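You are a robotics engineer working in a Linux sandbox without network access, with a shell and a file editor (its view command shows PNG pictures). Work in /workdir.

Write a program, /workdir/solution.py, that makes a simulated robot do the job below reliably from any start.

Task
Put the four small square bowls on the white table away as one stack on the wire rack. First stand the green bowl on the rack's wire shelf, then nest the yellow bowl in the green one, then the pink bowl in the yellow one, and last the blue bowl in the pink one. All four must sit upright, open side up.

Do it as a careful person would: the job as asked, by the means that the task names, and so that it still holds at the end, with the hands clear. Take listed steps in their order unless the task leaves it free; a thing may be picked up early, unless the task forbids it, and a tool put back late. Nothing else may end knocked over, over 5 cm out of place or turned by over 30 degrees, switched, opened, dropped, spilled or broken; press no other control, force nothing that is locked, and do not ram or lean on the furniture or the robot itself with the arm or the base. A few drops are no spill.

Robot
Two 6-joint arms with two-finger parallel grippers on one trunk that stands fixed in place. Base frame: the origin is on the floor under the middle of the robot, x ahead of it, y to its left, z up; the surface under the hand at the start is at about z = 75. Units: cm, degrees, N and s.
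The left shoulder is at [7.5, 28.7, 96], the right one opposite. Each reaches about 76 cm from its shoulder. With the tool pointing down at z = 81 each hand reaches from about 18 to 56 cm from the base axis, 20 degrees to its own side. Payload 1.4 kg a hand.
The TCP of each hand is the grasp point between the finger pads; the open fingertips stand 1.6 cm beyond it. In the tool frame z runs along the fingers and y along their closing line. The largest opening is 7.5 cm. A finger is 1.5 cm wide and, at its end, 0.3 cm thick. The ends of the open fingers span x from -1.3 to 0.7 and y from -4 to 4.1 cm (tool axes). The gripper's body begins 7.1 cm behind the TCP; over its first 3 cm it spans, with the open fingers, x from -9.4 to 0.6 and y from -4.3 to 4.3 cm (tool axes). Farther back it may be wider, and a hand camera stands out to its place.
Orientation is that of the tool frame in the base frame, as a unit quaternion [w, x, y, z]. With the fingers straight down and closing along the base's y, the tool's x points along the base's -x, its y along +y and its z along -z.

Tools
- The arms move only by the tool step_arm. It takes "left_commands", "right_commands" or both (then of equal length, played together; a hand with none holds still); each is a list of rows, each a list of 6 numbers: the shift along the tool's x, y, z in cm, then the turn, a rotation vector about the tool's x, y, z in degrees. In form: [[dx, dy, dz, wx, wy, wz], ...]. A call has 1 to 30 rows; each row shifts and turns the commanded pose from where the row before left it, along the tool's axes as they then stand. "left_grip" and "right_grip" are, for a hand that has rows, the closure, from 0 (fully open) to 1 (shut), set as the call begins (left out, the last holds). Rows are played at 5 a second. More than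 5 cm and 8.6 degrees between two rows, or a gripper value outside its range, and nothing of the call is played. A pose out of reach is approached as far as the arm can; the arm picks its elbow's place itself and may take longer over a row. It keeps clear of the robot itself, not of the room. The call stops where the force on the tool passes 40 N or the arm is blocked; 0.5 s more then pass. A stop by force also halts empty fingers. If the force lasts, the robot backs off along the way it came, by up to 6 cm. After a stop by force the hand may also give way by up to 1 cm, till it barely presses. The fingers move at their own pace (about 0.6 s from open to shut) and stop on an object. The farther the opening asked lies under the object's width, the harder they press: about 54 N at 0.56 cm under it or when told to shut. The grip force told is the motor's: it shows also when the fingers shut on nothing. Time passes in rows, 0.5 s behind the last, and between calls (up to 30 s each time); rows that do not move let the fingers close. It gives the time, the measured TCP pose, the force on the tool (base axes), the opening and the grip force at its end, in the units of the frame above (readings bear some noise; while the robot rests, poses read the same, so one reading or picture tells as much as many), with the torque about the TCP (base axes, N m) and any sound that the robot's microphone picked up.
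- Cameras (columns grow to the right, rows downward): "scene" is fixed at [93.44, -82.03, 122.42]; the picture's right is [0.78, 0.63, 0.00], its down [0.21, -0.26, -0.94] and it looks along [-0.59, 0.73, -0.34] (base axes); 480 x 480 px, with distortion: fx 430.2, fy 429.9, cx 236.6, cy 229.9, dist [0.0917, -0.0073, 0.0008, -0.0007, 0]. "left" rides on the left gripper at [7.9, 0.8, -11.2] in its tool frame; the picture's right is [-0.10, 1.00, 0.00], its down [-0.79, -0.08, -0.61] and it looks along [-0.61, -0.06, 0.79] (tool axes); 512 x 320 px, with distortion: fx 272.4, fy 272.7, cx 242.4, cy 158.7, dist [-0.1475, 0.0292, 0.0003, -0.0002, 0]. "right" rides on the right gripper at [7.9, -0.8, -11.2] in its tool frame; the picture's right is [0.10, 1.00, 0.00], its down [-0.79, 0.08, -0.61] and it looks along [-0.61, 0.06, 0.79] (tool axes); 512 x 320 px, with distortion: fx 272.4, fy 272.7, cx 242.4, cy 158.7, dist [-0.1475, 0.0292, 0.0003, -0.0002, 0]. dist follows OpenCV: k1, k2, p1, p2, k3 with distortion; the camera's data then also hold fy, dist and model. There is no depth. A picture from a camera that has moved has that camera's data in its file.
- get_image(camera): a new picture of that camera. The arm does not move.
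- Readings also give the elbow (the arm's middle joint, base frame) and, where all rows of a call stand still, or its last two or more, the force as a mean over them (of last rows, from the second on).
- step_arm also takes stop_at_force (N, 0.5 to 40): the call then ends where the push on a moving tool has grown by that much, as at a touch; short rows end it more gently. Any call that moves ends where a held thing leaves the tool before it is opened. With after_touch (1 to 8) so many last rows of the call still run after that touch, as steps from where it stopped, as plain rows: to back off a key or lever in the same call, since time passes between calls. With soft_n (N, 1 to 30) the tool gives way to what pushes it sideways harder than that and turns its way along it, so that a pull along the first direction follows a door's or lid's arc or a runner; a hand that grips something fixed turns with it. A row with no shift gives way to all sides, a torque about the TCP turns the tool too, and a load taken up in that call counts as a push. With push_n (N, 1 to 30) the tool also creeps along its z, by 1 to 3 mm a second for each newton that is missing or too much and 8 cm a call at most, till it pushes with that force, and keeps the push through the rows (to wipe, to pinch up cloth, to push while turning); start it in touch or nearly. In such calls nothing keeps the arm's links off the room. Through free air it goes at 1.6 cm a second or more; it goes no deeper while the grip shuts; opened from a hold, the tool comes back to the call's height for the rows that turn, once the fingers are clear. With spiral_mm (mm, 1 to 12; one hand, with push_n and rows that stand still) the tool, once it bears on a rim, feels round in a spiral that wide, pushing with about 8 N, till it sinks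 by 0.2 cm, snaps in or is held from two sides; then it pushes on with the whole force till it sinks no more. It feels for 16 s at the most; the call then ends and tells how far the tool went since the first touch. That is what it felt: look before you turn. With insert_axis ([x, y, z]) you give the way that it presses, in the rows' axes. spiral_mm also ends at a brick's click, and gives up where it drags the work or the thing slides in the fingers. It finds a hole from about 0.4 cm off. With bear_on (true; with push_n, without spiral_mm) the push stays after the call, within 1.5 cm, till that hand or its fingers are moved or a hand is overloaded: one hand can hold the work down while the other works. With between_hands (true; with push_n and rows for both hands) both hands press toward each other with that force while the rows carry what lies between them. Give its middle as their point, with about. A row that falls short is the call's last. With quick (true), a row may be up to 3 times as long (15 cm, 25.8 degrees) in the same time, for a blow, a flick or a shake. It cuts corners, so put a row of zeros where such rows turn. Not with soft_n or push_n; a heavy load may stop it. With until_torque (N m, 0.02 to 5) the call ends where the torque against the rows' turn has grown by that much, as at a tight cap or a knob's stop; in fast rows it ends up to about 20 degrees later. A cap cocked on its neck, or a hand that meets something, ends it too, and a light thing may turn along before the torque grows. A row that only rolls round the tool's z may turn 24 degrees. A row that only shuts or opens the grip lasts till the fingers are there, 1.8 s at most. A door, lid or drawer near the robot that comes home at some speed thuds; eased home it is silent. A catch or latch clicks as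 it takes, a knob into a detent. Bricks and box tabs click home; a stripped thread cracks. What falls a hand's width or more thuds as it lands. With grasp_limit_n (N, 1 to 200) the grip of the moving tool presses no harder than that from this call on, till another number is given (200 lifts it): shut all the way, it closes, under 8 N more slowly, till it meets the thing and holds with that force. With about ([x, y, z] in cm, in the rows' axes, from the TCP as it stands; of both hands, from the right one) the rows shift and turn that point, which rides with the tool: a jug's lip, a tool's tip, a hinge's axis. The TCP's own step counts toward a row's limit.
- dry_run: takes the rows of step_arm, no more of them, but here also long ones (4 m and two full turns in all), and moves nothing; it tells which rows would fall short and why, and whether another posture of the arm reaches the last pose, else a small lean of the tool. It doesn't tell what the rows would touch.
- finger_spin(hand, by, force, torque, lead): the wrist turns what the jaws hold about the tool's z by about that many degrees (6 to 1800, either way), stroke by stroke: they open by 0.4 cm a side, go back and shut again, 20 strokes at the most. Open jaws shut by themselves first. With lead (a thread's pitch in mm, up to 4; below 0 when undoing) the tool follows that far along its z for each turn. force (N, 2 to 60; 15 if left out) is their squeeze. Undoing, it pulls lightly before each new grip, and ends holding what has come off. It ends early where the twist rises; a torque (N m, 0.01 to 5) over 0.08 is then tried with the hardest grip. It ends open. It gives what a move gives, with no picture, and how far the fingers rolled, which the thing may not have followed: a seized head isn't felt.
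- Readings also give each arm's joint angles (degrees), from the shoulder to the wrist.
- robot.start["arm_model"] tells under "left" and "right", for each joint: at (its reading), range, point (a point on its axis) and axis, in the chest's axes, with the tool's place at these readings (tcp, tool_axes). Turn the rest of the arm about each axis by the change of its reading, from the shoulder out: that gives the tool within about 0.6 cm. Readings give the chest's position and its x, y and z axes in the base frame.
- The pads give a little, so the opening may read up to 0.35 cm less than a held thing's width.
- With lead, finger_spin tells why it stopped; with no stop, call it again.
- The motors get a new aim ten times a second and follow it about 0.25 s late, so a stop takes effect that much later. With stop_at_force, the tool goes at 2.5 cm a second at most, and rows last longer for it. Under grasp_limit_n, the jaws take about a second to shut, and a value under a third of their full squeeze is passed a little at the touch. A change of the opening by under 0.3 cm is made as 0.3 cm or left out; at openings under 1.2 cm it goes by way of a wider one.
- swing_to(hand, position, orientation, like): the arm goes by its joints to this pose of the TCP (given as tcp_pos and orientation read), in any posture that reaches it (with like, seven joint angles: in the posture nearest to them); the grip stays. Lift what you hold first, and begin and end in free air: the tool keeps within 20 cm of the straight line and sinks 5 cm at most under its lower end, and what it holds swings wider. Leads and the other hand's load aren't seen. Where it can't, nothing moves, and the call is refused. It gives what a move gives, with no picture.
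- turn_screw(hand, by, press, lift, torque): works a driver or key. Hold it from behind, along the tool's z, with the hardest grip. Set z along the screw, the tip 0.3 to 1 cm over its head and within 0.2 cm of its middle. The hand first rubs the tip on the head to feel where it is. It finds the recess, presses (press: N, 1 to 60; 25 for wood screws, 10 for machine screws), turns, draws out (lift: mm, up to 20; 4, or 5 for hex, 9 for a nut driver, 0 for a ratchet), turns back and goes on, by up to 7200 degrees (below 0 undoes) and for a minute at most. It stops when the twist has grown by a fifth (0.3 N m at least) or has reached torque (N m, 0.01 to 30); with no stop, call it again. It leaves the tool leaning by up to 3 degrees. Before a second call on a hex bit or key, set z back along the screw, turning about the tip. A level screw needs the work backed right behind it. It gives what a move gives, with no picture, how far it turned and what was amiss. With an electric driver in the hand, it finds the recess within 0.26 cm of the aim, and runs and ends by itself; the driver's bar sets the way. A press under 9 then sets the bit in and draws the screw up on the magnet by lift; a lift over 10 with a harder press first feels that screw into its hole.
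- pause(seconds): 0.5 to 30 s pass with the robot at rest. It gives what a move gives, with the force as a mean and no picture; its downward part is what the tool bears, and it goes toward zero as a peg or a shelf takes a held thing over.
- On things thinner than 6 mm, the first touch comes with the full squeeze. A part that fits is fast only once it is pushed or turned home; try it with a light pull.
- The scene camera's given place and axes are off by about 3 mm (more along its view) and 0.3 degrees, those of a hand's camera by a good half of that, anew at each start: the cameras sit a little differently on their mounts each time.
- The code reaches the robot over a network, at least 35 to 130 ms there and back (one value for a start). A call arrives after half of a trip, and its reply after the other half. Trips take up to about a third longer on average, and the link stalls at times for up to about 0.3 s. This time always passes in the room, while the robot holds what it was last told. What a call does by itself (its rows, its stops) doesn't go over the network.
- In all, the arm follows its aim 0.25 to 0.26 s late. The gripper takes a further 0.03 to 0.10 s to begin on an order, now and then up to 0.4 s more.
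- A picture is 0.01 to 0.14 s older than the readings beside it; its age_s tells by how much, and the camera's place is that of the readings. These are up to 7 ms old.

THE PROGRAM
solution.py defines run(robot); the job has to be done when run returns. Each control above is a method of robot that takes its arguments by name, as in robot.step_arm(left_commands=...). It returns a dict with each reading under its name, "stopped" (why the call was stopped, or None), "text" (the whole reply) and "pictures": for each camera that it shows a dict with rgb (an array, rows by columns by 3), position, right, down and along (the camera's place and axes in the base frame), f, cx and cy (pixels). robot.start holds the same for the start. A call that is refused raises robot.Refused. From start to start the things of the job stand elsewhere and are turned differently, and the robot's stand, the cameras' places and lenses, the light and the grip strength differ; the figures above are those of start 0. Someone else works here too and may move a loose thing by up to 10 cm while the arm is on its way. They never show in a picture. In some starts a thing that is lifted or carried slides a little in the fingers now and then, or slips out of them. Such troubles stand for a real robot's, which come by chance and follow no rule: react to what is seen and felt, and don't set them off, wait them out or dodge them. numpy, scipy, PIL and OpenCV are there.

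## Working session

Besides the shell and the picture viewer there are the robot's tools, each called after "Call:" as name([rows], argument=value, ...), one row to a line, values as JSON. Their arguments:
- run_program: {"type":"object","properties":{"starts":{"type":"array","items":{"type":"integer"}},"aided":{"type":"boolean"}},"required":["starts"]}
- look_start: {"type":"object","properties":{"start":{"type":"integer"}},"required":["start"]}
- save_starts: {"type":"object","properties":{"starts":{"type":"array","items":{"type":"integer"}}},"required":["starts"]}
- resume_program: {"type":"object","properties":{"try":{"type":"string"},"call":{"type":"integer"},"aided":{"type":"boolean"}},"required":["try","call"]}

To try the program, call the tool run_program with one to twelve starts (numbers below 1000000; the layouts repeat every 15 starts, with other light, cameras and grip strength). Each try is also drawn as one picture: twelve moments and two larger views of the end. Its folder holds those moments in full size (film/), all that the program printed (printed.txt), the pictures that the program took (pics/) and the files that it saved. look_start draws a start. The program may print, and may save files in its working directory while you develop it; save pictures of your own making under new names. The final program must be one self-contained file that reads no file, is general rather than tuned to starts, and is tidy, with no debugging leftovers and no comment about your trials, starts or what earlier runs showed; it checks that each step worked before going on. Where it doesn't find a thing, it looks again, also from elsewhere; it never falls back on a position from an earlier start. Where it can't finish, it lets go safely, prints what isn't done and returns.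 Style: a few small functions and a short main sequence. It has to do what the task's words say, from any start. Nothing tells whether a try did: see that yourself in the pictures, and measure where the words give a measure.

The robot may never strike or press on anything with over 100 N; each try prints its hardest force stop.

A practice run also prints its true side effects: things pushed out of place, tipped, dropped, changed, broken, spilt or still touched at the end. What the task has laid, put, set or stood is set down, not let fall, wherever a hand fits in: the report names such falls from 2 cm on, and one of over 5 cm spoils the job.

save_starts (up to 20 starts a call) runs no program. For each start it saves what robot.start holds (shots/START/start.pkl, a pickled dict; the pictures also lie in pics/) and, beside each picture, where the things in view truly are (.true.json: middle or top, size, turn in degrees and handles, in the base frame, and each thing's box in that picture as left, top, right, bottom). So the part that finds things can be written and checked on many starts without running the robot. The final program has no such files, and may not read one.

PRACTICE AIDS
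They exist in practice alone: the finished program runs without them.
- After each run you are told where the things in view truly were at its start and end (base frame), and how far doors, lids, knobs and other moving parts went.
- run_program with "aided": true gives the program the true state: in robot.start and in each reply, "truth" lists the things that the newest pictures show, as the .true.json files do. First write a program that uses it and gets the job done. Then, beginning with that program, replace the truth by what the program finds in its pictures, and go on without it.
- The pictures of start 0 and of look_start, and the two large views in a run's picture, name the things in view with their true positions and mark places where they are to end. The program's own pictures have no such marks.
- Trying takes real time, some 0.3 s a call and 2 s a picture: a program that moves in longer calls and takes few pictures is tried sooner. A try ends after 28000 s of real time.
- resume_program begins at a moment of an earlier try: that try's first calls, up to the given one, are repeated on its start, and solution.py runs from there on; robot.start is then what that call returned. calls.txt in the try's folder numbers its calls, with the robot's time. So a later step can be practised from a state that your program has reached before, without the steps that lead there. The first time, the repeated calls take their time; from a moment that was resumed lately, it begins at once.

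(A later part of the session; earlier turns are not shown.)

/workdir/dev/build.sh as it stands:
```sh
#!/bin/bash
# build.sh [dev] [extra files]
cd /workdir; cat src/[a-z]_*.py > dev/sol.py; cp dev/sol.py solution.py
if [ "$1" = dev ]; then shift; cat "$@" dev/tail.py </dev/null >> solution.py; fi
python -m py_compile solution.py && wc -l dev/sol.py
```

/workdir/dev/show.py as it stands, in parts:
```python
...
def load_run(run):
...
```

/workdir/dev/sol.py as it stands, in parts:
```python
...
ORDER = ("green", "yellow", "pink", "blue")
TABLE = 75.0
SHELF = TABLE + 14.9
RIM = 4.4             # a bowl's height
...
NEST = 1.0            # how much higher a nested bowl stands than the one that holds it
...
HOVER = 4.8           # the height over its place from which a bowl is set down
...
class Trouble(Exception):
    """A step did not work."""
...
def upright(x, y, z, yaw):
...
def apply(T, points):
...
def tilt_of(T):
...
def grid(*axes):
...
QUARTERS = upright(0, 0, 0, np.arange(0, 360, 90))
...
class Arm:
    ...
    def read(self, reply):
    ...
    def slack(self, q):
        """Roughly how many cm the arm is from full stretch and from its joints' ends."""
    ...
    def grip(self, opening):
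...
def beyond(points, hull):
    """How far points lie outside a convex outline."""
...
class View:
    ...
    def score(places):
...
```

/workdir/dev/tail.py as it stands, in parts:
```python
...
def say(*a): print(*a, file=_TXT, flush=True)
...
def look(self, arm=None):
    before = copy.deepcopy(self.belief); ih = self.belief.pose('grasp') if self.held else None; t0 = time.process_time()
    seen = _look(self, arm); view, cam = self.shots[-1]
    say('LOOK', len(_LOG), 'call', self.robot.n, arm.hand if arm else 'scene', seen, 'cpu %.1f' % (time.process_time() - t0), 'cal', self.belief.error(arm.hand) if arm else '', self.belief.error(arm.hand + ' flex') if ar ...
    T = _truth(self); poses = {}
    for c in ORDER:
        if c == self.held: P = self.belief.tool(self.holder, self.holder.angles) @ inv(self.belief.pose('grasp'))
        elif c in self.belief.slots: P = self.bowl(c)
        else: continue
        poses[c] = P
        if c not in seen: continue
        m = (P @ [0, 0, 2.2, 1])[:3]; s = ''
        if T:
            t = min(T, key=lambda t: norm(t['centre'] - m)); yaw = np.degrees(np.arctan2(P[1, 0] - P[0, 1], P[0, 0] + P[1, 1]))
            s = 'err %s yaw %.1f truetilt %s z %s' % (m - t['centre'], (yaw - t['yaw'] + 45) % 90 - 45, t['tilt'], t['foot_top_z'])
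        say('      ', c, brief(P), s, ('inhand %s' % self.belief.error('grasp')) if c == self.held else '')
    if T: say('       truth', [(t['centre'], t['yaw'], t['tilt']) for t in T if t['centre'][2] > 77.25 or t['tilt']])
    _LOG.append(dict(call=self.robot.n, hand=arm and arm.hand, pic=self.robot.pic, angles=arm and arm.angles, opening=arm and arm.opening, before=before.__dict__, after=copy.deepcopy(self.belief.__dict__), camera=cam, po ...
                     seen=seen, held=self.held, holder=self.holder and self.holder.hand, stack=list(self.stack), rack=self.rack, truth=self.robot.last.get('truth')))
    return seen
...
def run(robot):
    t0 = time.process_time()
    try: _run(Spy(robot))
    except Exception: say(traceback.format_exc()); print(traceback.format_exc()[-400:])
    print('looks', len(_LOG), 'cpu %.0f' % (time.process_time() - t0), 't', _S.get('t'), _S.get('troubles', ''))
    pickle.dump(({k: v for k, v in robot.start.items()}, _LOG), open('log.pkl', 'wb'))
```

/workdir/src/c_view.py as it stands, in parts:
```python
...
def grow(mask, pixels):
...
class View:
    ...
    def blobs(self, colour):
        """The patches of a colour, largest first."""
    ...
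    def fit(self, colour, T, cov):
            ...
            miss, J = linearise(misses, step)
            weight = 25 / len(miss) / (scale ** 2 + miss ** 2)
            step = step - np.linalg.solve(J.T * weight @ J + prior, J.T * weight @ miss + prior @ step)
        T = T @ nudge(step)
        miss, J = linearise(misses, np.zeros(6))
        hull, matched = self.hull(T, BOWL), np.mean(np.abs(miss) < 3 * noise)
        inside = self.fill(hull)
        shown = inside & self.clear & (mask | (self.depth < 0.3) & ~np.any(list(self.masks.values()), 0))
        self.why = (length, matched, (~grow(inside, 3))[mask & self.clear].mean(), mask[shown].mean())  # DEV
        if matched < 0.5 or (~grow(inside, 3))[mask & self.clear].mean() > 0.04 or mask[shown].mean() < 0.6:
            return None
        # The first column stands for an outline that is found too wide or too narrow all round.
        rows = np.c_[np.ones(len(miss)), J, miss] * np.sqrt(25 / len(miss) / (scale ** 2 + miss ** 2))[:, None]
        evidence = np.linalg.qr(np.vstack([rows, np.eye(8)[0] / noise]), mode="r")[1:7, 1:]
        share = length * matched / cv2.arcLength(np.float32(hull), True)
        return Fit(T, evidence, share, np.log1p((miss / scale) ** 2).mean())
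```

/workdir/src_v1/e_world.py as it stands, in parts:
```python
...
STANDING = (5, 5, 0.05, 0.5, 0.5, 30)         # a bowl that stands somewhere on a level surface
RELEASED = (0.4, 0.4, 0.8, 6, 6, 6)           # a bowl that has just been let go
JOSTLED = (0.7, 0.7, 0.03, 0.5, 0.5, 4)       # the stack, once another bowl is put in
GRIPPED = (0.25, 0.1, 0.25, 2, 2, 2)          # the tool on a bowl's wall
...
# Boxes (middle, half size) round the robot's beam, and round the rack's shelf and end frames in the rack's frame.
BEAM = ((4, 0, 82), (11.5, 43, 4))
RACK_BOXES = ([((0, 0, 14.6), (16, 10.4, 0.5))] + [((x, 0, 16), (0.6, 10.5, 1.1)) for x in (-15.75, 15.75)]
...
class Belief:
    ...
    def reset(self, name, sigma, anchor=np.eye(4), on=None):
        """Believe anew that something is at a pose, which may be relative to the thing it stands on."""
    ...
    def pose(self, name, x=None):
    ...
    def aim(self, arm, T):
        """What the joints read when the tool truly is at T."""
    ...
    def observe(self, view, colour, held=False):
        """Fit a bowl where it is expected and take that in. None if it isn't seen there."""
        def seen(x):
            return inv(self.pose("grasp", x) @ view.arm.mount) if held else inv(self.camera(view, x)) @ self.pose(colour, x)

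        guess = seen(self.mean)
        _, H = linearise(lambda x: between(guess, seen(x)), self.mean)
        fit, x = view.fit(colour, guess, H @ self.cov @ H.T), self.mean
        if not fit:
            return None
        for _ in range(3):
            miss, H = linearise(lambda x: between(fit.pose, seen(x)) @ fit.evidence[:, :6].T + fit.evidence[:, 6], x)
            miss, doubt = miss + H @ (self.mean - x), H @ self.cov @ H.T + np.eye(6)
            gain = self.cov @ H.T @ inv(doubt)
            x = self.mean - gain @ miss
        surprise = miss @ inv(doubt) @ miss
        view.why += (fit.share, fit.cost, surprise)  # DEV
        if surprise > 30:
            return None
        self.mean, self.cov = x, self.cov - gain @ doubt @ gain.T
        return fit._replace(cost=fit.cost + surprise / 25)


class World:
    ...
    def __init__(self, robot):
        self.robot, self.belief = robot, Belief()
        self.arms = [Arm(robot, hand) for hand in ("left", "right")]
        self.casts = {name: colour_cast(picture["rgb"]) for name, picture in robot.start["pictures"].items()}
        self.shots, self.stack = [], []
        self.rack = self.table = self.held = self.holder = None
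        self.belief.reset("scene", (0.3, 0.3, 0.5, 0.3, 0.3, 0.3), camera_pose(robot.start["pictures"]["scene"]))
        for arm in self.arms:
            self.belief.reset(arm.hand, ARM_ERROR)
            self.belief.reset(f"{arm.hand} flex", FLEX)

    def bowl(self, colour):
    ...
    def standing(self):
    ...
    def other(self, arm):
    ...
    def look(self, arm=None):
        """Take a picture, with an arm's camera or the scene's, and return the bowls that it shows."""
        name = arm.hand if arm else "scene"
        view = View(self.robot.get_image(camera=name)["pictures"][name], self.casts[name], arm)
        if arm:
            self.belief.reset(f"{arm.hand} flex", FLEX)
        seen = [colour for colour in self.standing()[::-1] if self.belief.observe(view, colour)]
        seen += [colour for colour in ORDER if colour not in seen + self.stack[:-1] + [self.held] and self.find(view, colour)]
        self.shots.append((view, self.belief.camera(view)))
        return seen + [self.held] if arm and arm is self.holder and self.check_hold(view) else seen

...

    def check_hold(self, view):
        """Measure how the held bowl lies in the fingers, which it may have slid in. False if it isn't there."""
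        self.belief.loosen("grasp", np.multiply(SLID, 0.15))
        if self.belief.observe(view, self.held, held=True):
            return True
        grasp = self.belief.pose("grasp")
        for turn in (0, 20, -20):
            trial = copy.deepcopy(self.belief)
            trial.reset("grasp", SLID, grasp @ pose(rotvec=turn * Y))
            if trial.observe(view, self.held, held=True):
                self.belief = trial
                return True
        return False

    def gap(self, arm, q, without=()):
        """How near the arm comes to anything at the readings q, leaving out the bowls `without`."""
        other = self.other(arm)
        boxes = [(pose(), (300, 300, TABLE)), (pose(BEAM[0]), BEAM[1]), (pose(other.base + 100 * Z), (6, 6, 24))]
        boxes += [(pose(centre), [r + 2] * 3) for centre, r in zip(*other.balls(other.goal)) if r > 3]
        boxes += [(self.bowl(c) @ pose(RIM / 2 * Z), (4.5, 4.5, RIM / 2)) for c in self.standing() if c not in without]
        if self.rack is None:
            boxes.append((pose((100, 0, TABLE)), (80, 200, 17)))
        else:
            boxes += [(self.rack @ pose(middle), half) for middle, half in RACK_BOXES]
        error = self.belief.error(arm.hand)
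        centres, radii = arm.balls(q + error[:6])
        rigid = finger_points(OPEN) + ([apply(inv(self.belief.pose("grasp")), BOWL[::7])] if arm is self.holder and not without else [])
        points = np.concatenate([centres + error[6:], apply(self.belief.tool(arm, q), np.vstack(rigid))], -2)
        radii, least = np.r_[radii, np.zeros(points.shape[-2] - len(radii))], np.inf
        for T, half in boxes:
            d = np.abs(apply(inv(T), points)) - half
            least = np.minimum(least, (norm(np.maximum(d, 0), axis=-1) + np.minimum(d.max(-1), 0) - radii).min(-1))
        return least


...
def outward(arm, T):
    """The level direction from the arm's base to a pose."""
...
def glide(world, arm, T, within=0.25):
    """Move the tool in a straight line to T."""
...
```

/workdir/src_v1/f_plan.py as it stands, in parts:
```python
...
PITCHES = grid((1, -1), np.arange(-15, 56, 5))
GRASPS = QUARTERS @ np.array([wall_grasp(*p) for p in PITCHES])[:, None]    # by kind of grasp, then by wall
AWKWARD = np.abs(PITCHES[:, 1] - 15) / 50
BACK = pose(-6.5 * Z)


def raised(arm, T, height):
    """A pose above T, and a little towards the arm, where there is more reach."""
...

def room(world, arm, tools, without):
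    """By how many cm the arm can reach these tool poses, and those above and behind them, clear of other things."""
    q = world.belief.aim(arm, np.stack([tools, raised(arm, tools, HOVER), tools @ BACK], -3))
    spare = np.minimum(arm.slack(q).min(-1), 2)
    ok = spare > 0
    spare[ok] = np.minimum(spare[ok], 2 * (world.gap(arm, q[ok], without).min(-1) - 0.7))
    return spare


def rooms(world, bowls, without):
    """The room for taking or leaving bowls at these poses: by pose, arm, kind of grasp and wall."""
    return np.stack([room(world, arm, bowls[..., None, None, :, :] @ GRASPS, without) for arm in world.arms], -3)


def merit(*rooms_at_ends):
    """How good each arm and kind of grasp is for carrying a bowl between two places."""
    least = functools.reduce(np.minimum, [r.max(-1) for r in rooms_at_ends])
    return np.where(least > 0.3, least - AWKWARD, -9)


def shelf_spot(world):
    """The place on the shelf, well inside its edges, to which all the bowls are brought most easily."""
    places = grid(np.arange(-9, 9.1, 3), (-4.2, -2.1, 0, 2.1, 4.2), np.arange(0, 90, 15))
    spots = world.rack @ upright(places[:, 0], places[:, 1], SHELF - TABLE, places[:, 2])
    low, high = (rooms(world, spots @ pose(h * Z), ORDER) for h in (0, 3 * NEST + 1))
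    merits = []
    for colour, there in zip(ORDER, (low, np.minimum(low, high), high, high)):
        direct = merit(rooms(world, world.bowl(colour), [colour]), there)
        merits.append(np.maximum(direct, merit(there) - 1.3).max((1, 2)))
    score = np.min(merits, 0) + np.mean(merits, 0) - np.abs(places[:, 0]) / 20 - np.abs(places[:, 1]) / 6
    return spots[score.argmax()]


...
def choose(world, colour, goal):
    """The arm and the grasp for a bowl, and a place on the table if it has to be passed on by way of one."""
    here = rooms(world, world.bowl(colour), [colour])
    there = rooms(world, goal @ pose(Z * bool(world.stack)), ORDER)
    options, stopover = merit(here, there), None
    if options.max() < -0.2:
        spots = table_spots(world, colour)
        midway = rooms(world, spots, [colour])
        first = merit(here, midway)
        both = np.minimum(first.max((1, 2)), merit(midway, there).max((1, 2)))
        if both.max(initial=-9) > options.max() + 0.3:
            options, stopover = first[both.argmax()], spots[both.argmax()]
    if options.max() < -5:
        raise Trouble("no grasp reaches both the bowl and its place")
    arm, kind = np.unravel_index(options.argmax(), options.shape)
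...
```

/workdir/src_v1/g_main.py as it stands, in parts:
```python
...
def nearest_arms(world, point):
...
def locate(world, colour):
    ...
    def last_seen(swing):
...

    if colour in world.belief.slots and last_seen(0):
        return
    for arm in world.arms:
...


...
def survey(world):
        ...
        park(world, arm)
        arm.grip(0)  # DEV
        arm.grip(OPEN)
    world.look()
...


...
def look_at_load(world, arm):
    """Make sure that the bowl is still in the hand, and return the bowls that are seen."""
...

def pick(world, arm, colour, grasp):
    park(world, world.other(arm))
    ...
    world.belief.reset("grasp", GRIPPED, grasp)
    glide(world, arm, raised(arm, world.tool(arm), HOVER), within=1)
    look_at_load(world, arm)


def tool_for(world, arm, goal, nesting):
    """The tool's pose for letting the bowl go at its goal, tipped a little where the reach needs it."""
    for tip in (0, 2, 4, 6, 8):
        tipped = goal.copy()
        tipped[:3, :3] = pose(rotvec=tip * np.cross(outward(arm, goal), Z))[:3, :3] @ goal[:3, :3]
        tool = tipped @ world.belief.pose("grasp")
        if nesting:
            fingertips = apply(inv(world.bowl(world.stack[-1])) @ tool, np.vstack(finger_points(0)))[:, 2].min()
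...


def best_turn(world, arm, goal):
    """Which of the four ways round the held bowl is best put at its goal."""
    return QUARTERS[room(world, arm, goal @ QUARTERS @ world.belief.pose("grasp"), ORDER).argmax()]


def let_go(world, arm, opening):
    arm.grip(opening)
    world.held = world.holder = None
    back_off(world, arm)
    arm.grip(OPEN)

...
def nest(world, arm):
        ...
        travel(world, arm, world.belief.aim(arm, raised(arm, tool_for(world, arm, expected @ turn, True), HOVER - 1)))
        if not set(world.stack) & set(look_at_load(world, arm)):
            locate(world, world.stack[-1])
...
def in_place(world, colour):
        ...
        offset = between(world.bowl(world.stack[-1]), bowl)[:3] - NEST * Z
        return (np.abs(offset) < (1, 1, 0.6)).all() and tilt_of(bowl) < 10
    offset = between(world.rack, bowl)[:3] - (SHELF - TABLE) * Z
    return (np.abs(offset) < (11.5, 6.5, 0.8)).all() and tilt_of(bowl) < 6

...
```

Call:
run_program(starts=[4], aided=true)

```text
start 4: the program ran to its end; ended at 56 s after 19 calls; force stops 0; side effects: rack is still touched; picture: runs/011_start4/film.png
truly, at the start (base frame, cm): square bowl middle [31.3, -52.3, 77.2], turned 176.0 degrees; wire rack top [58.7, -37.6, 89.9], turned -135.0 degrees; square bowl middle [30.5, -7.0, 77.2], turned 31.0 degrees; green bowl top [31.3, -52.3, 75.4], turned 176.0 degrees; square bowl middle [49.0, -12.8, 77.2], turned 22.0 degrees; yellow bowl top [30.5, -7.0, 75.4], turned 31.0 degrees; square bowl middle [35.7, -26.5, 77.2], turned -122.0 degrees; pink bowl top [49.0, -12.8, 75.4], turned 22.0 degrees; wire rack middle [58.6, -38.0, 83.5], turned -135.0 degrees
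truly, at the end (base frame, cm): square bowl middle [31.3, -52.3, 77.2], turned 176.0 degrees; wire rack top [60.7, -39.7, 89.9], turned -138.0 degrees; square bowl middle [30.5, -7.0, 77.2], turned 31.0 degrees; green bowl top [31.3, -52.3, 75.4], turned 176.0 degrees; square bowl middle [49.0, -12.8, 77.2], turned 22.0 degrees; yellow bowl top [30.5, -7.0, 75.4], turned 31.0 degrees; square bowl middle [35.7, -26.5, 77.2], turned -122.0 degrees; pink bowl top [49.0, -12.8, 75.4], turned 22.0 degrees; wire rack middle [60.5, -40.1, 83.5], turned -138.0 degrees
t: 55.7
left_tcp_pos: [23.92, 48.04, 102.3]
left_orientation: [0.161, -0.378, 0.909, 0.069]
left_force: [1.7, 0.3, 1.4]
left_ft_torque: [-0.01, -0.02, 0.03]
left_gripper_width: 3.01
left_finger_force: 0.0
left_joint angles: [-45.0, -12.1, 0.0, 105.5, 66.5, 90.3, 0.1]
left_elbow: [3.49, 27.5, 121.8]
right_tcp_pos: [52.5, -32.18, 89.73]
right_orientation: [0.465, -0.033, 0.885, -0.003]
right_force:
```

```bash
cd /workdir && python - <<'E'
def sub(f,a,b):
    s=open(f).read(); assert s.count(a)==1,(f,a,s.count(a)); open(f,'w').write(s.replace(a,b))
# ---- view
sub('src/c_view.py','''        self.why = (length, matched, (~grow(inside, 3))[mask & self.clear].mean(), mask[shown].mean())  # DEV
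        if matched < 0.5 or (~grow(inside, 3))[mask & self.clear].mean() > 0.04 or mask[shown].mean() < 0.6:
            return None
''','''        spilt, filled = (~grow(inside, 3))[mask & self.clear].mean(), mask[shown].sum() / (shown.sum() + 1)
        self.why = (length, matched, spilt, filled)  # DEV
        if spilt > 0.04 or filled < 0.5 or matched + filled < 1.3:
            return None
''')
# ---- world
f='src/e_world.py'
sub(f,'RELEASED = (0.4, 0.4, 0.8, 6, 6, 6) ','RELEASED = (0.4, 0.4, 0.8, 6, 6, 3) ')
sub(f,'BEAM = ((4, 0, 82), (11.5, 43, 4))','BEAM = ((4.3, 0, 83), (12.4, 43.3, 3.3))')
sub(f,'''        guess = seen(self.mean)
''','''        if not held and self.camera(view)[2, 3] < self.pose(colour)[2, 3] + 1:
            return None
        guess = seen(self.mean)
''')
sub(f,"        self.shots, self.stack = [], []\n","        self.shots, self.stack, self.lost = [], [], set(ORDER)\n")
s=open(f).read()
a=s.index("        seen = [colour for colour in self.standing()[::-1]"); b=s.index("    def check_hold")
s=s[:a]+'''        fits = {colour: self.belief.observe(view, colour) for colour in self.standing()[::-1]}
        for colour in ORDER:
            cost = fits[colour].cost if fits.get(colour) else 9 if colour in self.lost else 1.5
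            if cost > 0.8 and colour not in self.stack[:-1] + [self.held]:
                fits[colour] = self.find(view, colour, cost - 0.3) or fits.get(colour)
        if arm and arm is self.holder:
            fits[self.held] = self.check_hold(view)
        self.shots.append((view, self.belief.camera(view)))
        seen = {colour for colour, fit in fits.items() if fit}
        self.lost -= seen
        return seen

    def guesses(self, view, colour):
        """Where the patches of a colour would put that bowl, as arguments for resetting the belief."""
        camera = self.belief.camera(view)
        lowest, under = (self.stack[0], len(self.stack) - 1) if colour in self.stack else (colour, 0)
        for blob, level in itertools.product(view.blobs(colour)[:3], (SHELF,) if colour in self.stack else (TABLE, SHELF)):
            ray = camera[:3, :3] @ np.r_[(np.argwhere(blob).mean(0)[::-1] - view.centre) / view.f, 1]
            depth = (level + (RIM + under * NEST if under else RIM / 2) - camera[2, 3]) / ray[2]
            x, y, _ = camera[:3, 3] + depth * ray
            if depth > 0 and 0 < x < 110 and abs(y) < 110 and 10 < blob.sum() * (depth / view.f) ** 2 < 160:
                yield from ((lowest, STANDING, upright(x, y, level, yaw)) for yaw in (0, 30, 60))
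        if self.stack and colour == ORDER[len(self.stack) % 4] and colour in self.lost:
            yield colour, RELEASED, pose(NEST * Z), self.stack[-1]

    def find(self, view, colour, worst):
        """Search a picture for a bowl on the table, on the shelf or in the stack; the stack is found by its top bowl."""
        best = None
        for guess in list(self.guesses(view, colour)):
            trial = copy.deepcopy(self.belief)
            trial.reset(*guess)
            fit = trial.observe(view, colour)
            if fit and fit.share > 0.3 and fit.cost < worst and (not best or fit.cost - fit.share < best.cost - best.share):
                best, belief = fit, trial
        if best:
            self.belief = belief
        return best

'''+s[b:]
open(f,'w').write(s)
sub(f,'''    def gap(self, arm, q, without=()):
        """How near the arm comes to anything at the readings q, leaving out the bowls `without`."""''','''    def gap(self, arm, q, without=()):
        """How near the arm and its load come to anything at the readings q, leaving out the things `without`."""''')
sub(f,'''        boxes = [(pose(), (300, 300, TABLE)), (pose(BEAM[0]), BEAM[1]), (pose(other.base + 100 * Z), (6, 6, 24))]
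''','''        boxes = [(pose(BEAM[0]), BEAM[1]), (pose(other.base + 100 * Z), (6, 6, 24))]
        boxes += [] if "table" in without else [(pose(), (300, 300, TABLE))]
''')
sub(f,'''if arm is self.holder and not without else [])''','''if arm is self.holder and self.held not in without else [])''')
# ---- plan
f='src/f_plan.py'
sub(f,'''def room(world''','''def tipped(arm, bowl, angle):
    """A bowl's pose, tipped towards the arm, which gives the arm more reach."""
    middle = (bowl @ pose(RIM / 2 * Z))[..., :3, 3]
    return pose(middle + 0.04 * angle * Z, angle * np.cross(outward(arm, bowl), Z)) @ pose(-middle) @ bowl


def room(world''')
sub(f,'''def rooms(world, bowls, without):
    """The room for taking or leaving bowls at these poses: by pose, arm, kind of grasp and wall."""
    return np.stack([room(world, arm, bowls[..., None, None, :, :] @ GRASPS, without) for arm in world.arms], -3)
''','''def rooms(world, bowls, without, tip=0):
    """The room for taking or leaving bowls at these poses: by pose, arm, kind of grasp and wall."""
    spare = [room(world, arm, tipped(arm, bowls, tip)[..., None, None, :, :] @ GRASPS, without) for arm in world.arms]
    return np.where(np.stack(spare, -3) > 0.3, np.stack(spare, -3), -np.inf)


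def rooms_on_rack(world, bowls):
    """The same for leaving bowls on the rack, where they may be tipped if there is no other way."""
    return np.maximum(rooms(world, bowls, ORDER), rooms(world, bowls, ORDER, TIPS[-2]) / 4)
''')
sub(f,'''    least = functools.reduce(np.minimum, [r.max(-1) for r in rooms_at_ends])
    return np.where(least > 0.3, least - AWKWARD, -9)
''','''    return np.maximum(functools.reduce(np.minimum, [r.max(-1) for r in rooms_at_ends]) - AWKWARD, -9)
''')
sub(f,"BACK = pose(-6.5 * Z)\n","BACK = pose(-6.5 * Z)\nTIPS = range(0, 13, 2)\n")
sub(f,'''    places = grid(np.arange(-9, 9.1, 3), (-4.2, -2.1, 0, 2.1, 4.2), np.arange(0, 90, 15))''','''    places = grid((-10, -8, -6, -3, 0, 3, 6, 8, 10), (-5.2, -4.2, -2.1, 0, 2.1, 4.2, 5.2), np.arange(0, 90, 15))''')
sub(f,"    low, high = (rooms(world, spots @ pose(h * Z), ORDER) for h in (0, 3 * NEST + 1))","    low, high = (rooms_on_rack(world, spots @ pose(h * Z)) for h in (0, 3 * NEST + 1.4))")
sub(f,'''    score = np.min(merits, 0) + np.mean(merits, 0) - np.abs(places[:, 0]) / 20 - np.abs(places[:, 1]) / 6
    return spots[score.argmax()]''','''    off_middle = (places[:, 0] / 10) ** 2 + 1.5 * (places[:, 1] / 5) ** 4 + np.abs(places[:, 1]) / 10
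    return spots[np.argmax(np.min(merits, 0) + np.mean(merits, 0) - off_middle)]''')
sub(f,"    there = rooms(world, goal @ pose(Z * bool(world.stack)), ORDER)","    there = rooms_on_rack(world, goal @ pose(1.4 * Z * bool(world.stack)))")
sub(f,"    if options.max() < -0.2:\n","    if options.max() < -1:\n")
sub(f,"        if both.max(initial=-9) > options.max() + 0.3:\n","        if both.max(initial=-9) > options.max():\n")
# ---- main
f='src/g_main.py'
sub(f,'''    if colour in world.belief.slots and last_seen(0):
''','''    world.lost.add(colour)
    if colour in world.belief.slots and last_seen(0):
''')
sub(f,"        arm.grip(0)  # DEV\n","")
sub(f,'''def pick(world''','''def lift(world, arm):
    """Raise the bowl that has just been gripped. If it stands under something, draw it out from there first."""
    start = world.tool(arm)
    for way, heading in [(0, 0), *grid((3, 5.5, 8, 11), range(0, 360, 30))]:
        out = pose(way * upright(0, 0, 0, heading)[:3, 0] + 0.4 * Z) @ start
        path = world.belief.aim(arm, np.array([start, out, *(raised(arm, out, h) for h in (1.5, 3, HOVER))]))
        if arm.slack(path).min() > 0.2:
            drawn, lifted = (world.gap(arm, q, ["table"]) for q in (np.linspace(path[0], path[1], 6), path[2:]))
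            if lifted.min() > 1.3 and drawn.min() > min(drawn[0] - 0.3, 1):
                if way:
                    glide(world, arm, out, within=np.inf)
                break
    glide(world, arm, raised(arm, world.tool(arm), HOVER), within=1)


def pick(world''')
sub(f,'''    glide(world, arm, raised(arm, world.tool(arm), HOVER), within=1)
    look_at_load(world, arm)

''','''    lift(world, arm)
    look_at_load(world, arm)

''')
sub(f,'''    for tip in (0, 2, 4, 6, 8):
        tipped = goal.copy()
        tipped[:3, :3] = pose(rotvec=tip * np.cross(outward(arm, goal), Z))[:3, :3] @ goal[:3, :3]
        tool = tipped @ world.belief.pose("grasp")
''','''    for tip in TIPS:
        tool = tipped(arm, goal, tip) @ world.belief.pose("grasp")
''')
sub(f,'''    return QUARTERS[room(world, arm, goal @ QUARTERS @ world.belief.pose("grasp"), ORDER).argmax()]''','''    spare = [room(world, arm, tipped(arm, goal, tip) @ QUARTERS @ world.belief.pose("grasp"), ORDER) for tip in TIPS]
    return QUARTERS[np.mean(spare, 0).argmax()]''')
sub(f,"        if not set(world.stack) & set(look_at_load(world, arm)):","        if not set(world.stack) & look_at_load(world, arm):")
sub(f,"(np.abs(offset) < (1, 1, 0.6)).all()","(np.abs(offset) < (1, 1, 0.9)).all()")
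sub(f,"(np.abs(offset) < (11.5, 6.5, 0.8))","(np.abs(offset) < (12, 7, 0.8))")
sub(f,'''    world.held = world.holder = None
    for arm in world.arms:
''','''    elif arm:
        x, y, _ = (world.tool(arm) @ inv(world.belief.pose("grasp")))[:3, 3]
        world.belief.reset(world.held, STANDING, upright(x, y, TABLE, 0))
    world.held = world.holder = None
    for arm in world.arms:
''')
# dev logging
sub('dev/tail.py',"say('LOOK', len(_LOG), 'call', self.robot.n, arm.hand if arm else 'scene', seen,","say('LOOK', len(_LOG), 'call', self.robot.n, arm.hand if arm else 'scene', sorted(seen),")
sub('dev/tail.py',"seen=seen, held","seen=sorted(seen), lost=lost, held")
sub('dev/tail.py',"    before = copy.deepcopy(self.belief);","    lost = set(self.lost); before = copy.deepcopy(self.belief);")
sub('dev/tail.py',"_S.get('troubles', ''))","list(dict.fromkeys(_S.get('troubles', []))), len(_S.get('troubles', [])))")
E
dev/build.sh
cat > dev/plan.py <<'E'
"""plan on logged worlds, with the rack pushed outward"""
import sys,glob; sys.path.insert(0,'dev')
from show import *
import time
np.set_printoptions(precision=2,suppress=True,linewidth=200)
for d in sys.argv[2:]:
  for push in eval(sys.argv[1]):
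    w,log=load_run(d); L=[l for l in log if l['rack'] is not None][0]; w.belief.__dict__=copy.deepcopy(L['before'])
    arm=nearest_arms(w,L['rack'][:3,3])[0]; w.rack=pose(push*outward(arm,L['rack']))@L['rack']
    for a in w.arms: a.goal=np.array([45*np.sign(a.base[1]),-12,92,80,0,0])
    corners=[w.bowl(c)[:2,3] for c in ORDER]+list(apply(w.rack,grid((-16,16),(-10,10),[0]))[:,:2]); w.table=cv2.convexHull(np.float32(corners))[:,0].astype(float)
    t0=time.time(); spot=shelf_spot(w); s=(inv(w.rack)@spot)[:2,3]; out=[]
    for k,c in enumerate(ORDER):
        try:
            goal=spot@pose(k*Z); arm,g,stop=choose(w,c,goal); i=np.abs(GRASPS-g).sum((2,3)); kk,_=np.unravel_index(i.argmin(),i.shape)
            w.belief.reset('grasp',GRIPPED,g); tip=''
            if stop is None:
                goal=goal@best_turn(w,arm,goal); T=tool_for(w,arm,goal,k>0); tip='tip %.0f slack %.1f'%(tilt_of(T@inv(g)),arm.slack(w.belief.aim(arm,T)))
            out.append(f"{arm.hand[0]}{PITCHES[kk][0]*PITCHES[kk][1]:.0f}{'R' if stop is not None else ''} {tip}")
        except Trouble as e: out.append('NONE')
        w.belief.reset(c,RELEASED,spot@pose(k*Z)); w.stack.append(c)
    print(d,push,'dist %.0f'%norm((w.rack[:3,3]-arm.base)[:2]),s,out,'%.1f'%(time.time()-t0))
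E
python dev/plan.py "[0]" 008_start0 009_start{1,2,3,4,5,6,7,8,9,10,11,12}; python dev/plan.py "[2,4,6,8]" 009_start7 009_start6 009_start11
```

```text
1016 dev/sol.py
008_start0 0 dist 69 [3.  2.1] ['r-55 tip 0 slack 2.4', 'l50 tip 0 slack 2.7', 'l55 tip 0 slack 4.1', 'l55 tip 0 slack 3.8'] 5.8
009_start1 0 dist 61 [-6.  0.] ['r-15 tip 0 slack 3.8', 'r-20 tip 0 slack 3.8', 'r-25 tip 0 slack 4.4', 'r-25 tip 0 slack 3.9'] 11.0
009_start2 0 dist 63 [-3.  0.] ['r-30 tip 0 slack 3.0', 'r35 tip 0 slack 3.2', 'r40 tip 0 slack 4.4', 'r40 tip 0 slack 3.9'] 8.3
009_start3 0 dist 66 [-6.   2.1] ['r-55 tip 0 slack 3.0', 'l55 tip 0 slack 3.8', 'l55 tip 0 slack 3.4', 'l55 tip 0 slack 3.0'] 6.1
009_start4 0 dist 53 [ 0. -0.] ['r-15 tip 0 slack 7.1', 'r-15 tip 0 slack 5.9', 'r-15 tip 0 slack 5.3', 'r-15 tip 0 slack 4.8'] 18.3
009_start5 0 dist 63 [0.  2.1] ['NONE', 'l40 tip 0 slack 3.6', 'l-40 tip 0 slack 3.2', 'l45 tip 0 slack 4.1'] 8.4
009_start6 0 dist 71 [3.  2.1] ['r15R ', 'l55 tip 0 slack 3.4', 'l55 tip 0 slack 3.1', 'l55 tip 0 slack 2.7'] 3.6
009_start7 0 dist 74 [6.  4.2] ['r-15R ', 'l-55 tip 0 slack 1.5', 'l-50 tip 4 slack 1.2', 'l-50 tip 6 slack 1.6'] 1.9
009_start8 0 dist 65 [0. 0.] ['r50 tip 0 slack 3.3', 'r-50 tip 0 slack 4.1', 'r-50 tip 0 slack 3.7', 'r-50 tip 0 slack 3.3'] 7.2
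009_start9 0 dist 44 [0. 0.] ['r15 tip 0 slack 5.0', 'r15 tip 0 slack 6.3', 'r15 tip 0 slack 6.3', 'r-15 tip 0 slack 7.0'] 21.5
009_start10 0 dist 67 [-6.   2.1] ['r-30 tip 0 slack 2.9', 'r35 tip 0 slack 3.4', 'r-45 tip 0 slack 5.9', 'r40 tip 0 slack 3.9'] 5.8
009_start11 0 dist 71 [-6.   4.2] ['r-45 tip 0 slack 3.0', 'r-50 tip 0 slack 3.9', 'r-50 tip 0 slack 3.5', 'r-50 tip 0 slack 3.1'] 3.0
009_start12 0 dist 63 [0. 0.] ['l-50 tip 0 slack 5.9', 'l45 tip 0 slack 4.2', 'l45 tip 0 slack 3.8', 'l45 tip 0 slack 3.3'] 8.2
009_start7 2 dist 80 [-8.   4.2] ['r55 tip 6 slack 0.9', 'r55 tip 8 slack 1.0', 'r55 tip 8 slack 0.7', 'r55 tip 10 slack 1.1'] 1.5
009_start7 4 dist 78 [6.  4.2] ['r-15R ', 'l-55 tip 8 slack 0.8', 'l-55 tip 10 slack 1.2', 'l-55 tip 10 slack 0.9'] 1.6
009_start7 6 dist 80 [10.   5.2] ['r-15R ', 'l-55 tip 8 slack 0.7', 'l-55 tip 10 slack 1.1', 'l-55 tip 10 slack 0.8'] 1.5
009_start7 8 dist 82 [0. 0.] ['NONE', 'NONE', 'NONE', 'NONE'] 5.6
009_start6 2 dist 73 [3.  4.2] ['r15R ', 'l55 tip 0 slack 3.4', 'l55 tip 0 slack 3.1', 'l55 tip 0 slack 2.7'] 2.9
009_start6 4 dist 75 [6.  4.2] ['r15R ', 'l55 tip 0 slack 2.4', 'l55 tip 0 slack 2.1', 'l55 tip 0 slack 1.7'] 2.4
009_start6 6 dist 77 [8.  4.2] ['r20R ', 'l-50 tip 4 slack 1.1', 'l-50 tip 4 slack 0.8', 'l-50 tip 6 slack 1.3'] 2.0
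009_start6 8 dist 79 [3.  4.2] ['r15R ', 'l55 tip 8 slack 0.9', 'l55 tip 8 slack 0.6', 'l55 tip 10 slack 1.0'] 2.0
009_start11 2 dist 73 [-6.   4.2] ['r-50 tip 0 slack 2.9', 'r-55 tip 0 slack 3.7', 'r-55 tip 0 slack 3.4', 'r-55 tip 0 slack 3.0'] 2.2
009_start11 4 dist 75 [-3.   2.1] ['r-50 tip 6 slack 0.8', 'r-55 tip 4 slack 0.8', 'r-55 tip 6 slack 1.3', 'r-55 tip 6 slack 1.0'] 1.7
009_start11 6 dist 77 [-6.   2.1] ['r-55 tip 6 slack 1.0', 'r-55 tip 8 slack 1.2', 'r-55 tip 8 slack 0.9', 'r-55 tip 8 slack 0.6'] 1.4
009_start11 8 dist 79 [-6.   4.2] ['r-55 tip 6 slack 1.1', 'r-55 tip 6 slack 0.5', 'r-55 tip 8 slack 0.9', 'r-55 tip 8 slack 0.6'] 1.3
```

```bash
cd /workdir && python - <<'E'
f='src/f_plan.py'
s=open(f).read(); a=s.index("def merit(")
s=s[:a]+'''def merit(here, there):
    """How good each arm and kind of grasp is for carrying a bowl between two places with this much room."""
    return np.maximum(np.minimum(here.max(-1), there.max(-1)) - AWKWARD, -9)


def table_spots(world, colour):
    """Free places on the table, among the things that stand on it."""
    places = grid(np.arange(24, 80, 3), np.arange(-81, 82, 3), (0, 30, 60))
    spots = upright(places[:, 0], places[:, 1], TABLE, places[:, 2])
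    free = (np.abs(apply(inv(world.rack), spots[:, :3, 3])[:, :2]) > (23.5, 17.5)).any(1) & (beyond(places[:, :2], world.table) < 0)
    for other in set(world.standing()) - {colour}:
        free &= norm(places[:, :2] - world.bowl(other)[:2, 3], axis=1) > 12
    return spots[free][::free.sum() // 300 * 3 + 1]


class Ways:
    """The ways of taking a bowl away: straight from where it stands, or by way of a free place on the table."""

    def __init__(self, world, colour):
        self.spots = table_spots(world, colour)
        self.here, self.midway = (rooms(world, T, [colour]) for T in (world.bowl(colour), self.spots))

    def merits(self, there):
        """How good they are for a place with this much room: first the straight way, then each of the others."""
        first, second = (merit(self.midway, end).max((-2, -1)) for end in (self.here, there))
        return np.r_[merit(self.here, there).max(), np.minimum(first, second) - 1.5]


def shelf_spot(world):
    """The place on the shelf, as near its middle as may be, to which all the bowls are brought most easily."""
    ways = [Ways(world, colour) for colour in ORDER]

    def ease(theres):
        merits = [way.merits(there).max() for way, there in zip(ways, theres)]
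        return min(merits) + np.mean(merits)

    places = grid((-10, -8, -6, -3, 0, 3, 6, 8, 10), (-5.2, -4.2, -2.1, 0, 2.1, 4.2, 5.2))
    costs = (places[:, 0] / 10) ** 2 + 1.5 * (places[:, 1] / 5) ** 4 + np.abs(places[:, 1]) / 10
    best, ceiling = -np.inf, ease([np.full_like(ways[0].here, 2)] * 4)
    for cost, (u, v) in zip(np.sort(costs), places[costs.argsort()]):
        if best < ceiling - cost:
            spots = world.rack @ upright(u, v, SHELF - TABLE, np.arange(0, 90, 15))
            for spot, low, high in zip(spots, *(rooms_on_rack(world, spots @ pose(h * Z)) for h in (0, 3 * NEST + 1.4))):
                score = ease((low, np.minimum(low, high), high, high)) - cost
                if score > best:
                    best, chosen = score, spot
    return chosen


def choose(world, colour, goal):
    """The arm and the grasp for a bowl, and a place on the table if it has to be passed on by way of one."""
    ways, there = Ways(world, colour), rooms_on_rack(world, goal @ pose(1.4 * Z * bool(world.stack)))
    merits = ways.merits(there)
    if merits.max() < -5:
        raise Trouble("no grasp reaches both the bowl and its place")
    way = merits.argmax()
    options = merit(ways.here, ways.midway[way - 1] if way else there)
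    arm, kind = np.unravel_index(options.argmax(), options.shape)
    return world.arms[arm], GRASPS[kind, ways.here[arm, kind].argmax()], ways.spots[way - 1] if way else None
'''
open(f,'w').write(s)
E
dev/build.sh; python dev/plan.py "[0]" 008_start0 009_start{1,2,3,4,5,6,7,8,9,10,11,12}; python dev/plan.py "[2,4,6]" 009_start7 009_start5
```

```text
1030 dev/sol.py
008_start0 0 dist 69 [3.  2.1] ['r-55 tip 0 slack 2.4', 'l50 tip 0 slack 2.7', 'l55 tip 0 slack 4.1', 'l55 tip 0 slack 3.8'] 11.5
009_start1 0 dist 61 [-6.  0.] ['r-15 tip 0 slack 3.8', 'r-20 tip 0 slack 3.8', 'r-25 tip 0 slack 4.4', 'r-25 tip 0 slack 3.9'] 12.1
009_start2 0 dist 63 [-3.  0.] ['r-30 tip 0 slack 3.0', 'r35 tip 0 slack 3.2', 'r40 tip 0 slack 4.4', 'r40 tip 0 slack 3.9'] 14.6
009_start3 0 dist 66 [-6.   2.1] ['r-55 tip 0 slack 3.0', 'l55 tip 0 slack 3.8', 'l55 tip 0 slack 3.4', 'l55 tip 0 slack 3.0'] 11.7
009_start4 0 dist 53 [ 0. -0.] ['r-15 tip 0 slack 7.1', 'r-15 tip 0 slack 5.9', 'r-15 tip 0 slack 5.3', 'r-15 tip 0 slack 4.8'] 9.2
009_start5 0 dist 63 [-3.   4.2] ['r-55 tip 0 slack 1.8', 'l-35 tip 0 slack 2.9', 'l40 tip 0 slack 4.0', 'l40 tip 0 slack 3.6'] 15.4
009_start6 0 dist 71 [3.  2.1] ['r15R ', 'l55 tip 0 slack 3.4', 'l55 tip 0 slack 3.1', 'l55 tip 0 slack 2.7'] 18.1
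009_start7 0 dist 79 [-8.   2.1] ['r55 tip 6 slack 0.5', 'r55 tip 8 slack 0.6', 'r55 tip 10 slack 1.0', 'r55 tip 10 slack 0.7'] 13.4
009_start8 0 dist 65 [0. 0.] ['r50 tip 0 slack 3.3', 'r-50 tip 0 slack 4.1', 'r-50 tip 0 slack 3.7', 'r-50 tip 0 slack 3.3'] 13.5
009_start9 0 dist 44 [0. 0.] ['r15 tip 0 slack 5.0', 'r15 tip 0 slack 6.3', 'r15 tip 0 slack 6.3', 'r-15 tip 0 slack 7.0'] 14.3
009_start10 0 dist 67 [-6.   2.1] ['r-30 tip 0 slack 2.9', 'r35 tip 0 slack 3.4', 'r-45 tip 0 slack 5.9', 'r40 tip 0 slack 3.9'] 9.4
009_start11 0 dist 71 [-6.   4.2] ['r-45 tip 0 slack 3.0', 'r-50 tip 0 slack 3.9', 'r-50 tip 0 slack 3.5', 'r-50 tip 0 slack 3.1'] 14.5
009_start12 0 dist 63 [0. 0.] ['l-50 tip 0 slack 5.9', 'l45 tip 0 slack 4.2', 'l45 tip 0 slack 3.8', 'l45 tip 0 slack 3.3'] 14.2
009_start7 2 dist 80 [-8.   4.2] ['r55 tip 6 slack 0.9', 'r55 tip 8 slack 1.0', 'r55 tip 8 slack 0.7', 'r55 tip 10 slack 1.1'] 16.1
009_start7 4 dist 78 [6.  4.2] ['r15R ', 'l-55 tip 8 slack 0.8', 'l-55 tip 10 slack 1.2', 'l-55 tip 10 slack 0.9'] 15.1
009_start7 6 dist 80 [10.   5.2] ['r15R ', 'l-55 tip 8 slack 0.7', 'l-55 tip 10 slack 1.1', 'l-55 tip 10 slack 0.8'] 18.2
009_start5 2 dist 65 [3. 0.] ['r45R ', 'l35 tip 6 slack 1.2', 'l50 tip 0 slack 3.5', 'l50 tip 0 slack 3.1'] 17.1
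009_start5 4 dist 67 [3. 0.] ['r45R ', 'l40 tip 6 slack 1.2', 'l55 tip 0 slack 3.4', 'l55 tip 0 slack 3.0'] 15.3
009_start5 6 dist 69 [3.  2.1] ['r45R ', 'l40 tip 6 slack 1.2', 'l55 tip 0 slack 3.4', 'l55 tip 0 slack 3.0'] 16.6
```

```bash
cd /workdir && python - <<'E'
def sub(f,a,b):
    s=open(f).read(); assert s.count(a)==1,(f,a,s.count(a)); open(f,'w').write(s.replace(a,b))
f='src/f_plan.py'
sub(f,'''    """Free places on the table, among the things that stand on it."""
    places = grid(np.arange(24, 80, 3), np.arange(-81, 82, 3), (0, 30, 60))
    spots = upright(places[:, 0], places[:, 1], TABLE, places[:, 2])
    free = (np.abs(apply(inv(world.rack), spots[:, :3, 3])[:, :2]) > (23.5, 17.5)).any(1) & (beyond(places[:, :2], world.table) < 0)
    for other in set(world.standing()) - {colour}:
        free &= norm(places[:, :2] - world.bowl(other)[:2, 3], axis=1) > 12
    return spots[free][::free.sum() // 300 * 3 + 1]
''','''    """Free places on the table, among the things that stand on it, each turned another way."""
    places = grid(np.arange(24, 80, 2.5), np.arange(-80, 81, 2.5))
    spots = upright(*places.T, TABLE, 37 * np.arange(len(places)))
    free = (np.abs(apply(inv(world.rack), spots[:, :3, 3])[:, :2]) > (23.5, 17.5)).any(1) & (beyond(places, world.table) < 0)
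    for other in set(world.standing()) - {colour}:
        free &= norm(places - world.bowl(other)[:2, 3], axis=1) > 12
    return spots[free][::free.sum() // 150 + 1]
''')
sub(f,"TIPS[-2]) / 4)","TIPS[-2]) - 1.5)")
sub(f,"for h in (0, 3 * NEST + 1.4))","for h in (1, 3 * NEST + 3))")
E
dev/build.sh; python dev/plan.py "[0]" 008_start0 009_start{3,5,6,7,11}; python dev/plan.py "[2,4,6]" 009_start7 009_start5; dev/build.sh dev
```

```text
1030 dev/sol.py
008_start0 0 dist 69 [3.  2.1] ['r-55 tip 0 slack 2.4', 'l50 tip 0 slack 2.7', 'l55 tip 0 slack 4.1', 'l55 tip 0 slack 3.8'] 7.8
009_start3 0 dist 66 [-3.   4.2] ['r-55 tip 0 slack 3.5', 'l45 tip 0 slack 3.0', 'l50 tip 0 slack 4.5', 'l50 tip 0 slack 4.1'] 8.2
009_start5 0 dist 63 [0. 0.] ['r45R ', 'l-30 tip 6 slack 1.6', 'l45 tip 0 slack 2.9', 'l50 tip 0 slack 4.2'] 10.4
009_start6 0 dist 71 [6.  2.1] ['r15R ', 'l55 tip 0 slack 4.2', 'l55 tip 0 slack 3.9', 'l55 tip 0 slack 3.5'] 9.7
009_start7 0 dist 79 [-10.    4.2] ['r50 tip 4 slack 1.0', 'r50 tip 6 slack 1.1', 'r55 tip 4 slack 1.3', 'r55 tip 4 slack 1.0'] 6.8
009_start11 0 dist 71 [-8.   4.2] ['r55 tip 0 slack 3.2', 'r-50 tip 0 slack 4.3', 'r-50 tip 0 slack 3.9', 'r-50 tip 0 slack 3.5'] 6.8
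009_start7 2 dist 76 [6.  4.2] ['r15R ', 'l-55 tip 4 slack 1.2', 'l-55 tip 4 slack 0.9', 'l-55 tip 6 slack 1.3'] 7.4
009_start7 4 dist 78 [10.   4.2] ['r-30R ', 'l-55 tip 6 slack 0.9', 'l-55 tip 6 slack 0.6', 'l-55 tip 8 slack 1.0'] 8.2
009_start7 6 dist 80 [0. 0.] ['NONE', 'NONE', 'NONE', 'NONE'] 9.4
009_start5 2 dist 65 [3. 0.] ['r45R ', 'l35 tip 4 slack 1.1', 'l50 tip 0 slack 3.3', 'l55 tip 0 slack 4.3'] 9.7
009_start5 4 dist 67 [3.  2.1] ['r45R ', 'l35 tip 4 slack 1.1', 'l50 tip 0 slack 3.3', 'l55 tip 0 slack 4.2'] 9.2
009_start5 6 dist 69 [6.  2.1] ['r45R ', 'l40 tip 6 slack 1.7', 'l55 tip 0 slack 4.0', 'l55 tip 0 slack 3.6'] 9.2
1030 dev/sol.py
```

```bash
cd /workdir && python - <<'E'
def sub(f,a,b):
    s=open(f).read(); assert s.count(a)==1,(f,a,s.count(a)); open(f,'w').write(s.replace(a,b))
f='src/f_plan.py'
sub(f,'''            for spot, low, high in zip(spots, *(rooms_on_rack(world, spots @ pose(h * Z)) for h in (1, 3 * NEST + 3))):
                score = ease((low, np.minimum(low, high), high, high)) - cost
''','''            for spot in spots:
                score = ease(rooms_on_rack(world, spot @ upright(0, 0, (0.5, 3, 4.5, 6), 0))) - cost
''')
E
dev/build.sh; python dev/plan.py "[0]" 009_start5; python dev/plan.py "[0,6]" 009_start7; dev/build.sh dev
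```

```text
1030 dev/sol.py
009_start5 0 dist 63 [-3.   4.2] ['r-55 tip 0 slack 2.4', 'l40 tip 0 slack 3.3', 'l45 tip 0 slack 4.9', 'l45 tip 0 slack 4.4'] 14.2
009_start7 0 dist 79 [-10.    4.2] ['r50 tip 4 slack 1.0', 'r50 tip 6 slack 1.1', 'r55 tip 4 slack 1.3', 'r55 tip 4 slack 1.0'] 9.9
009_start7 6 dist 80 [10.   5.2] ['r-30R ', 'l-55 tip 8 slack 0.7', 'l-55 tip 10 slack 1.1', 'l-55 tip 10 slack 0.8'] 11.7
1030 dev/sol.py
```

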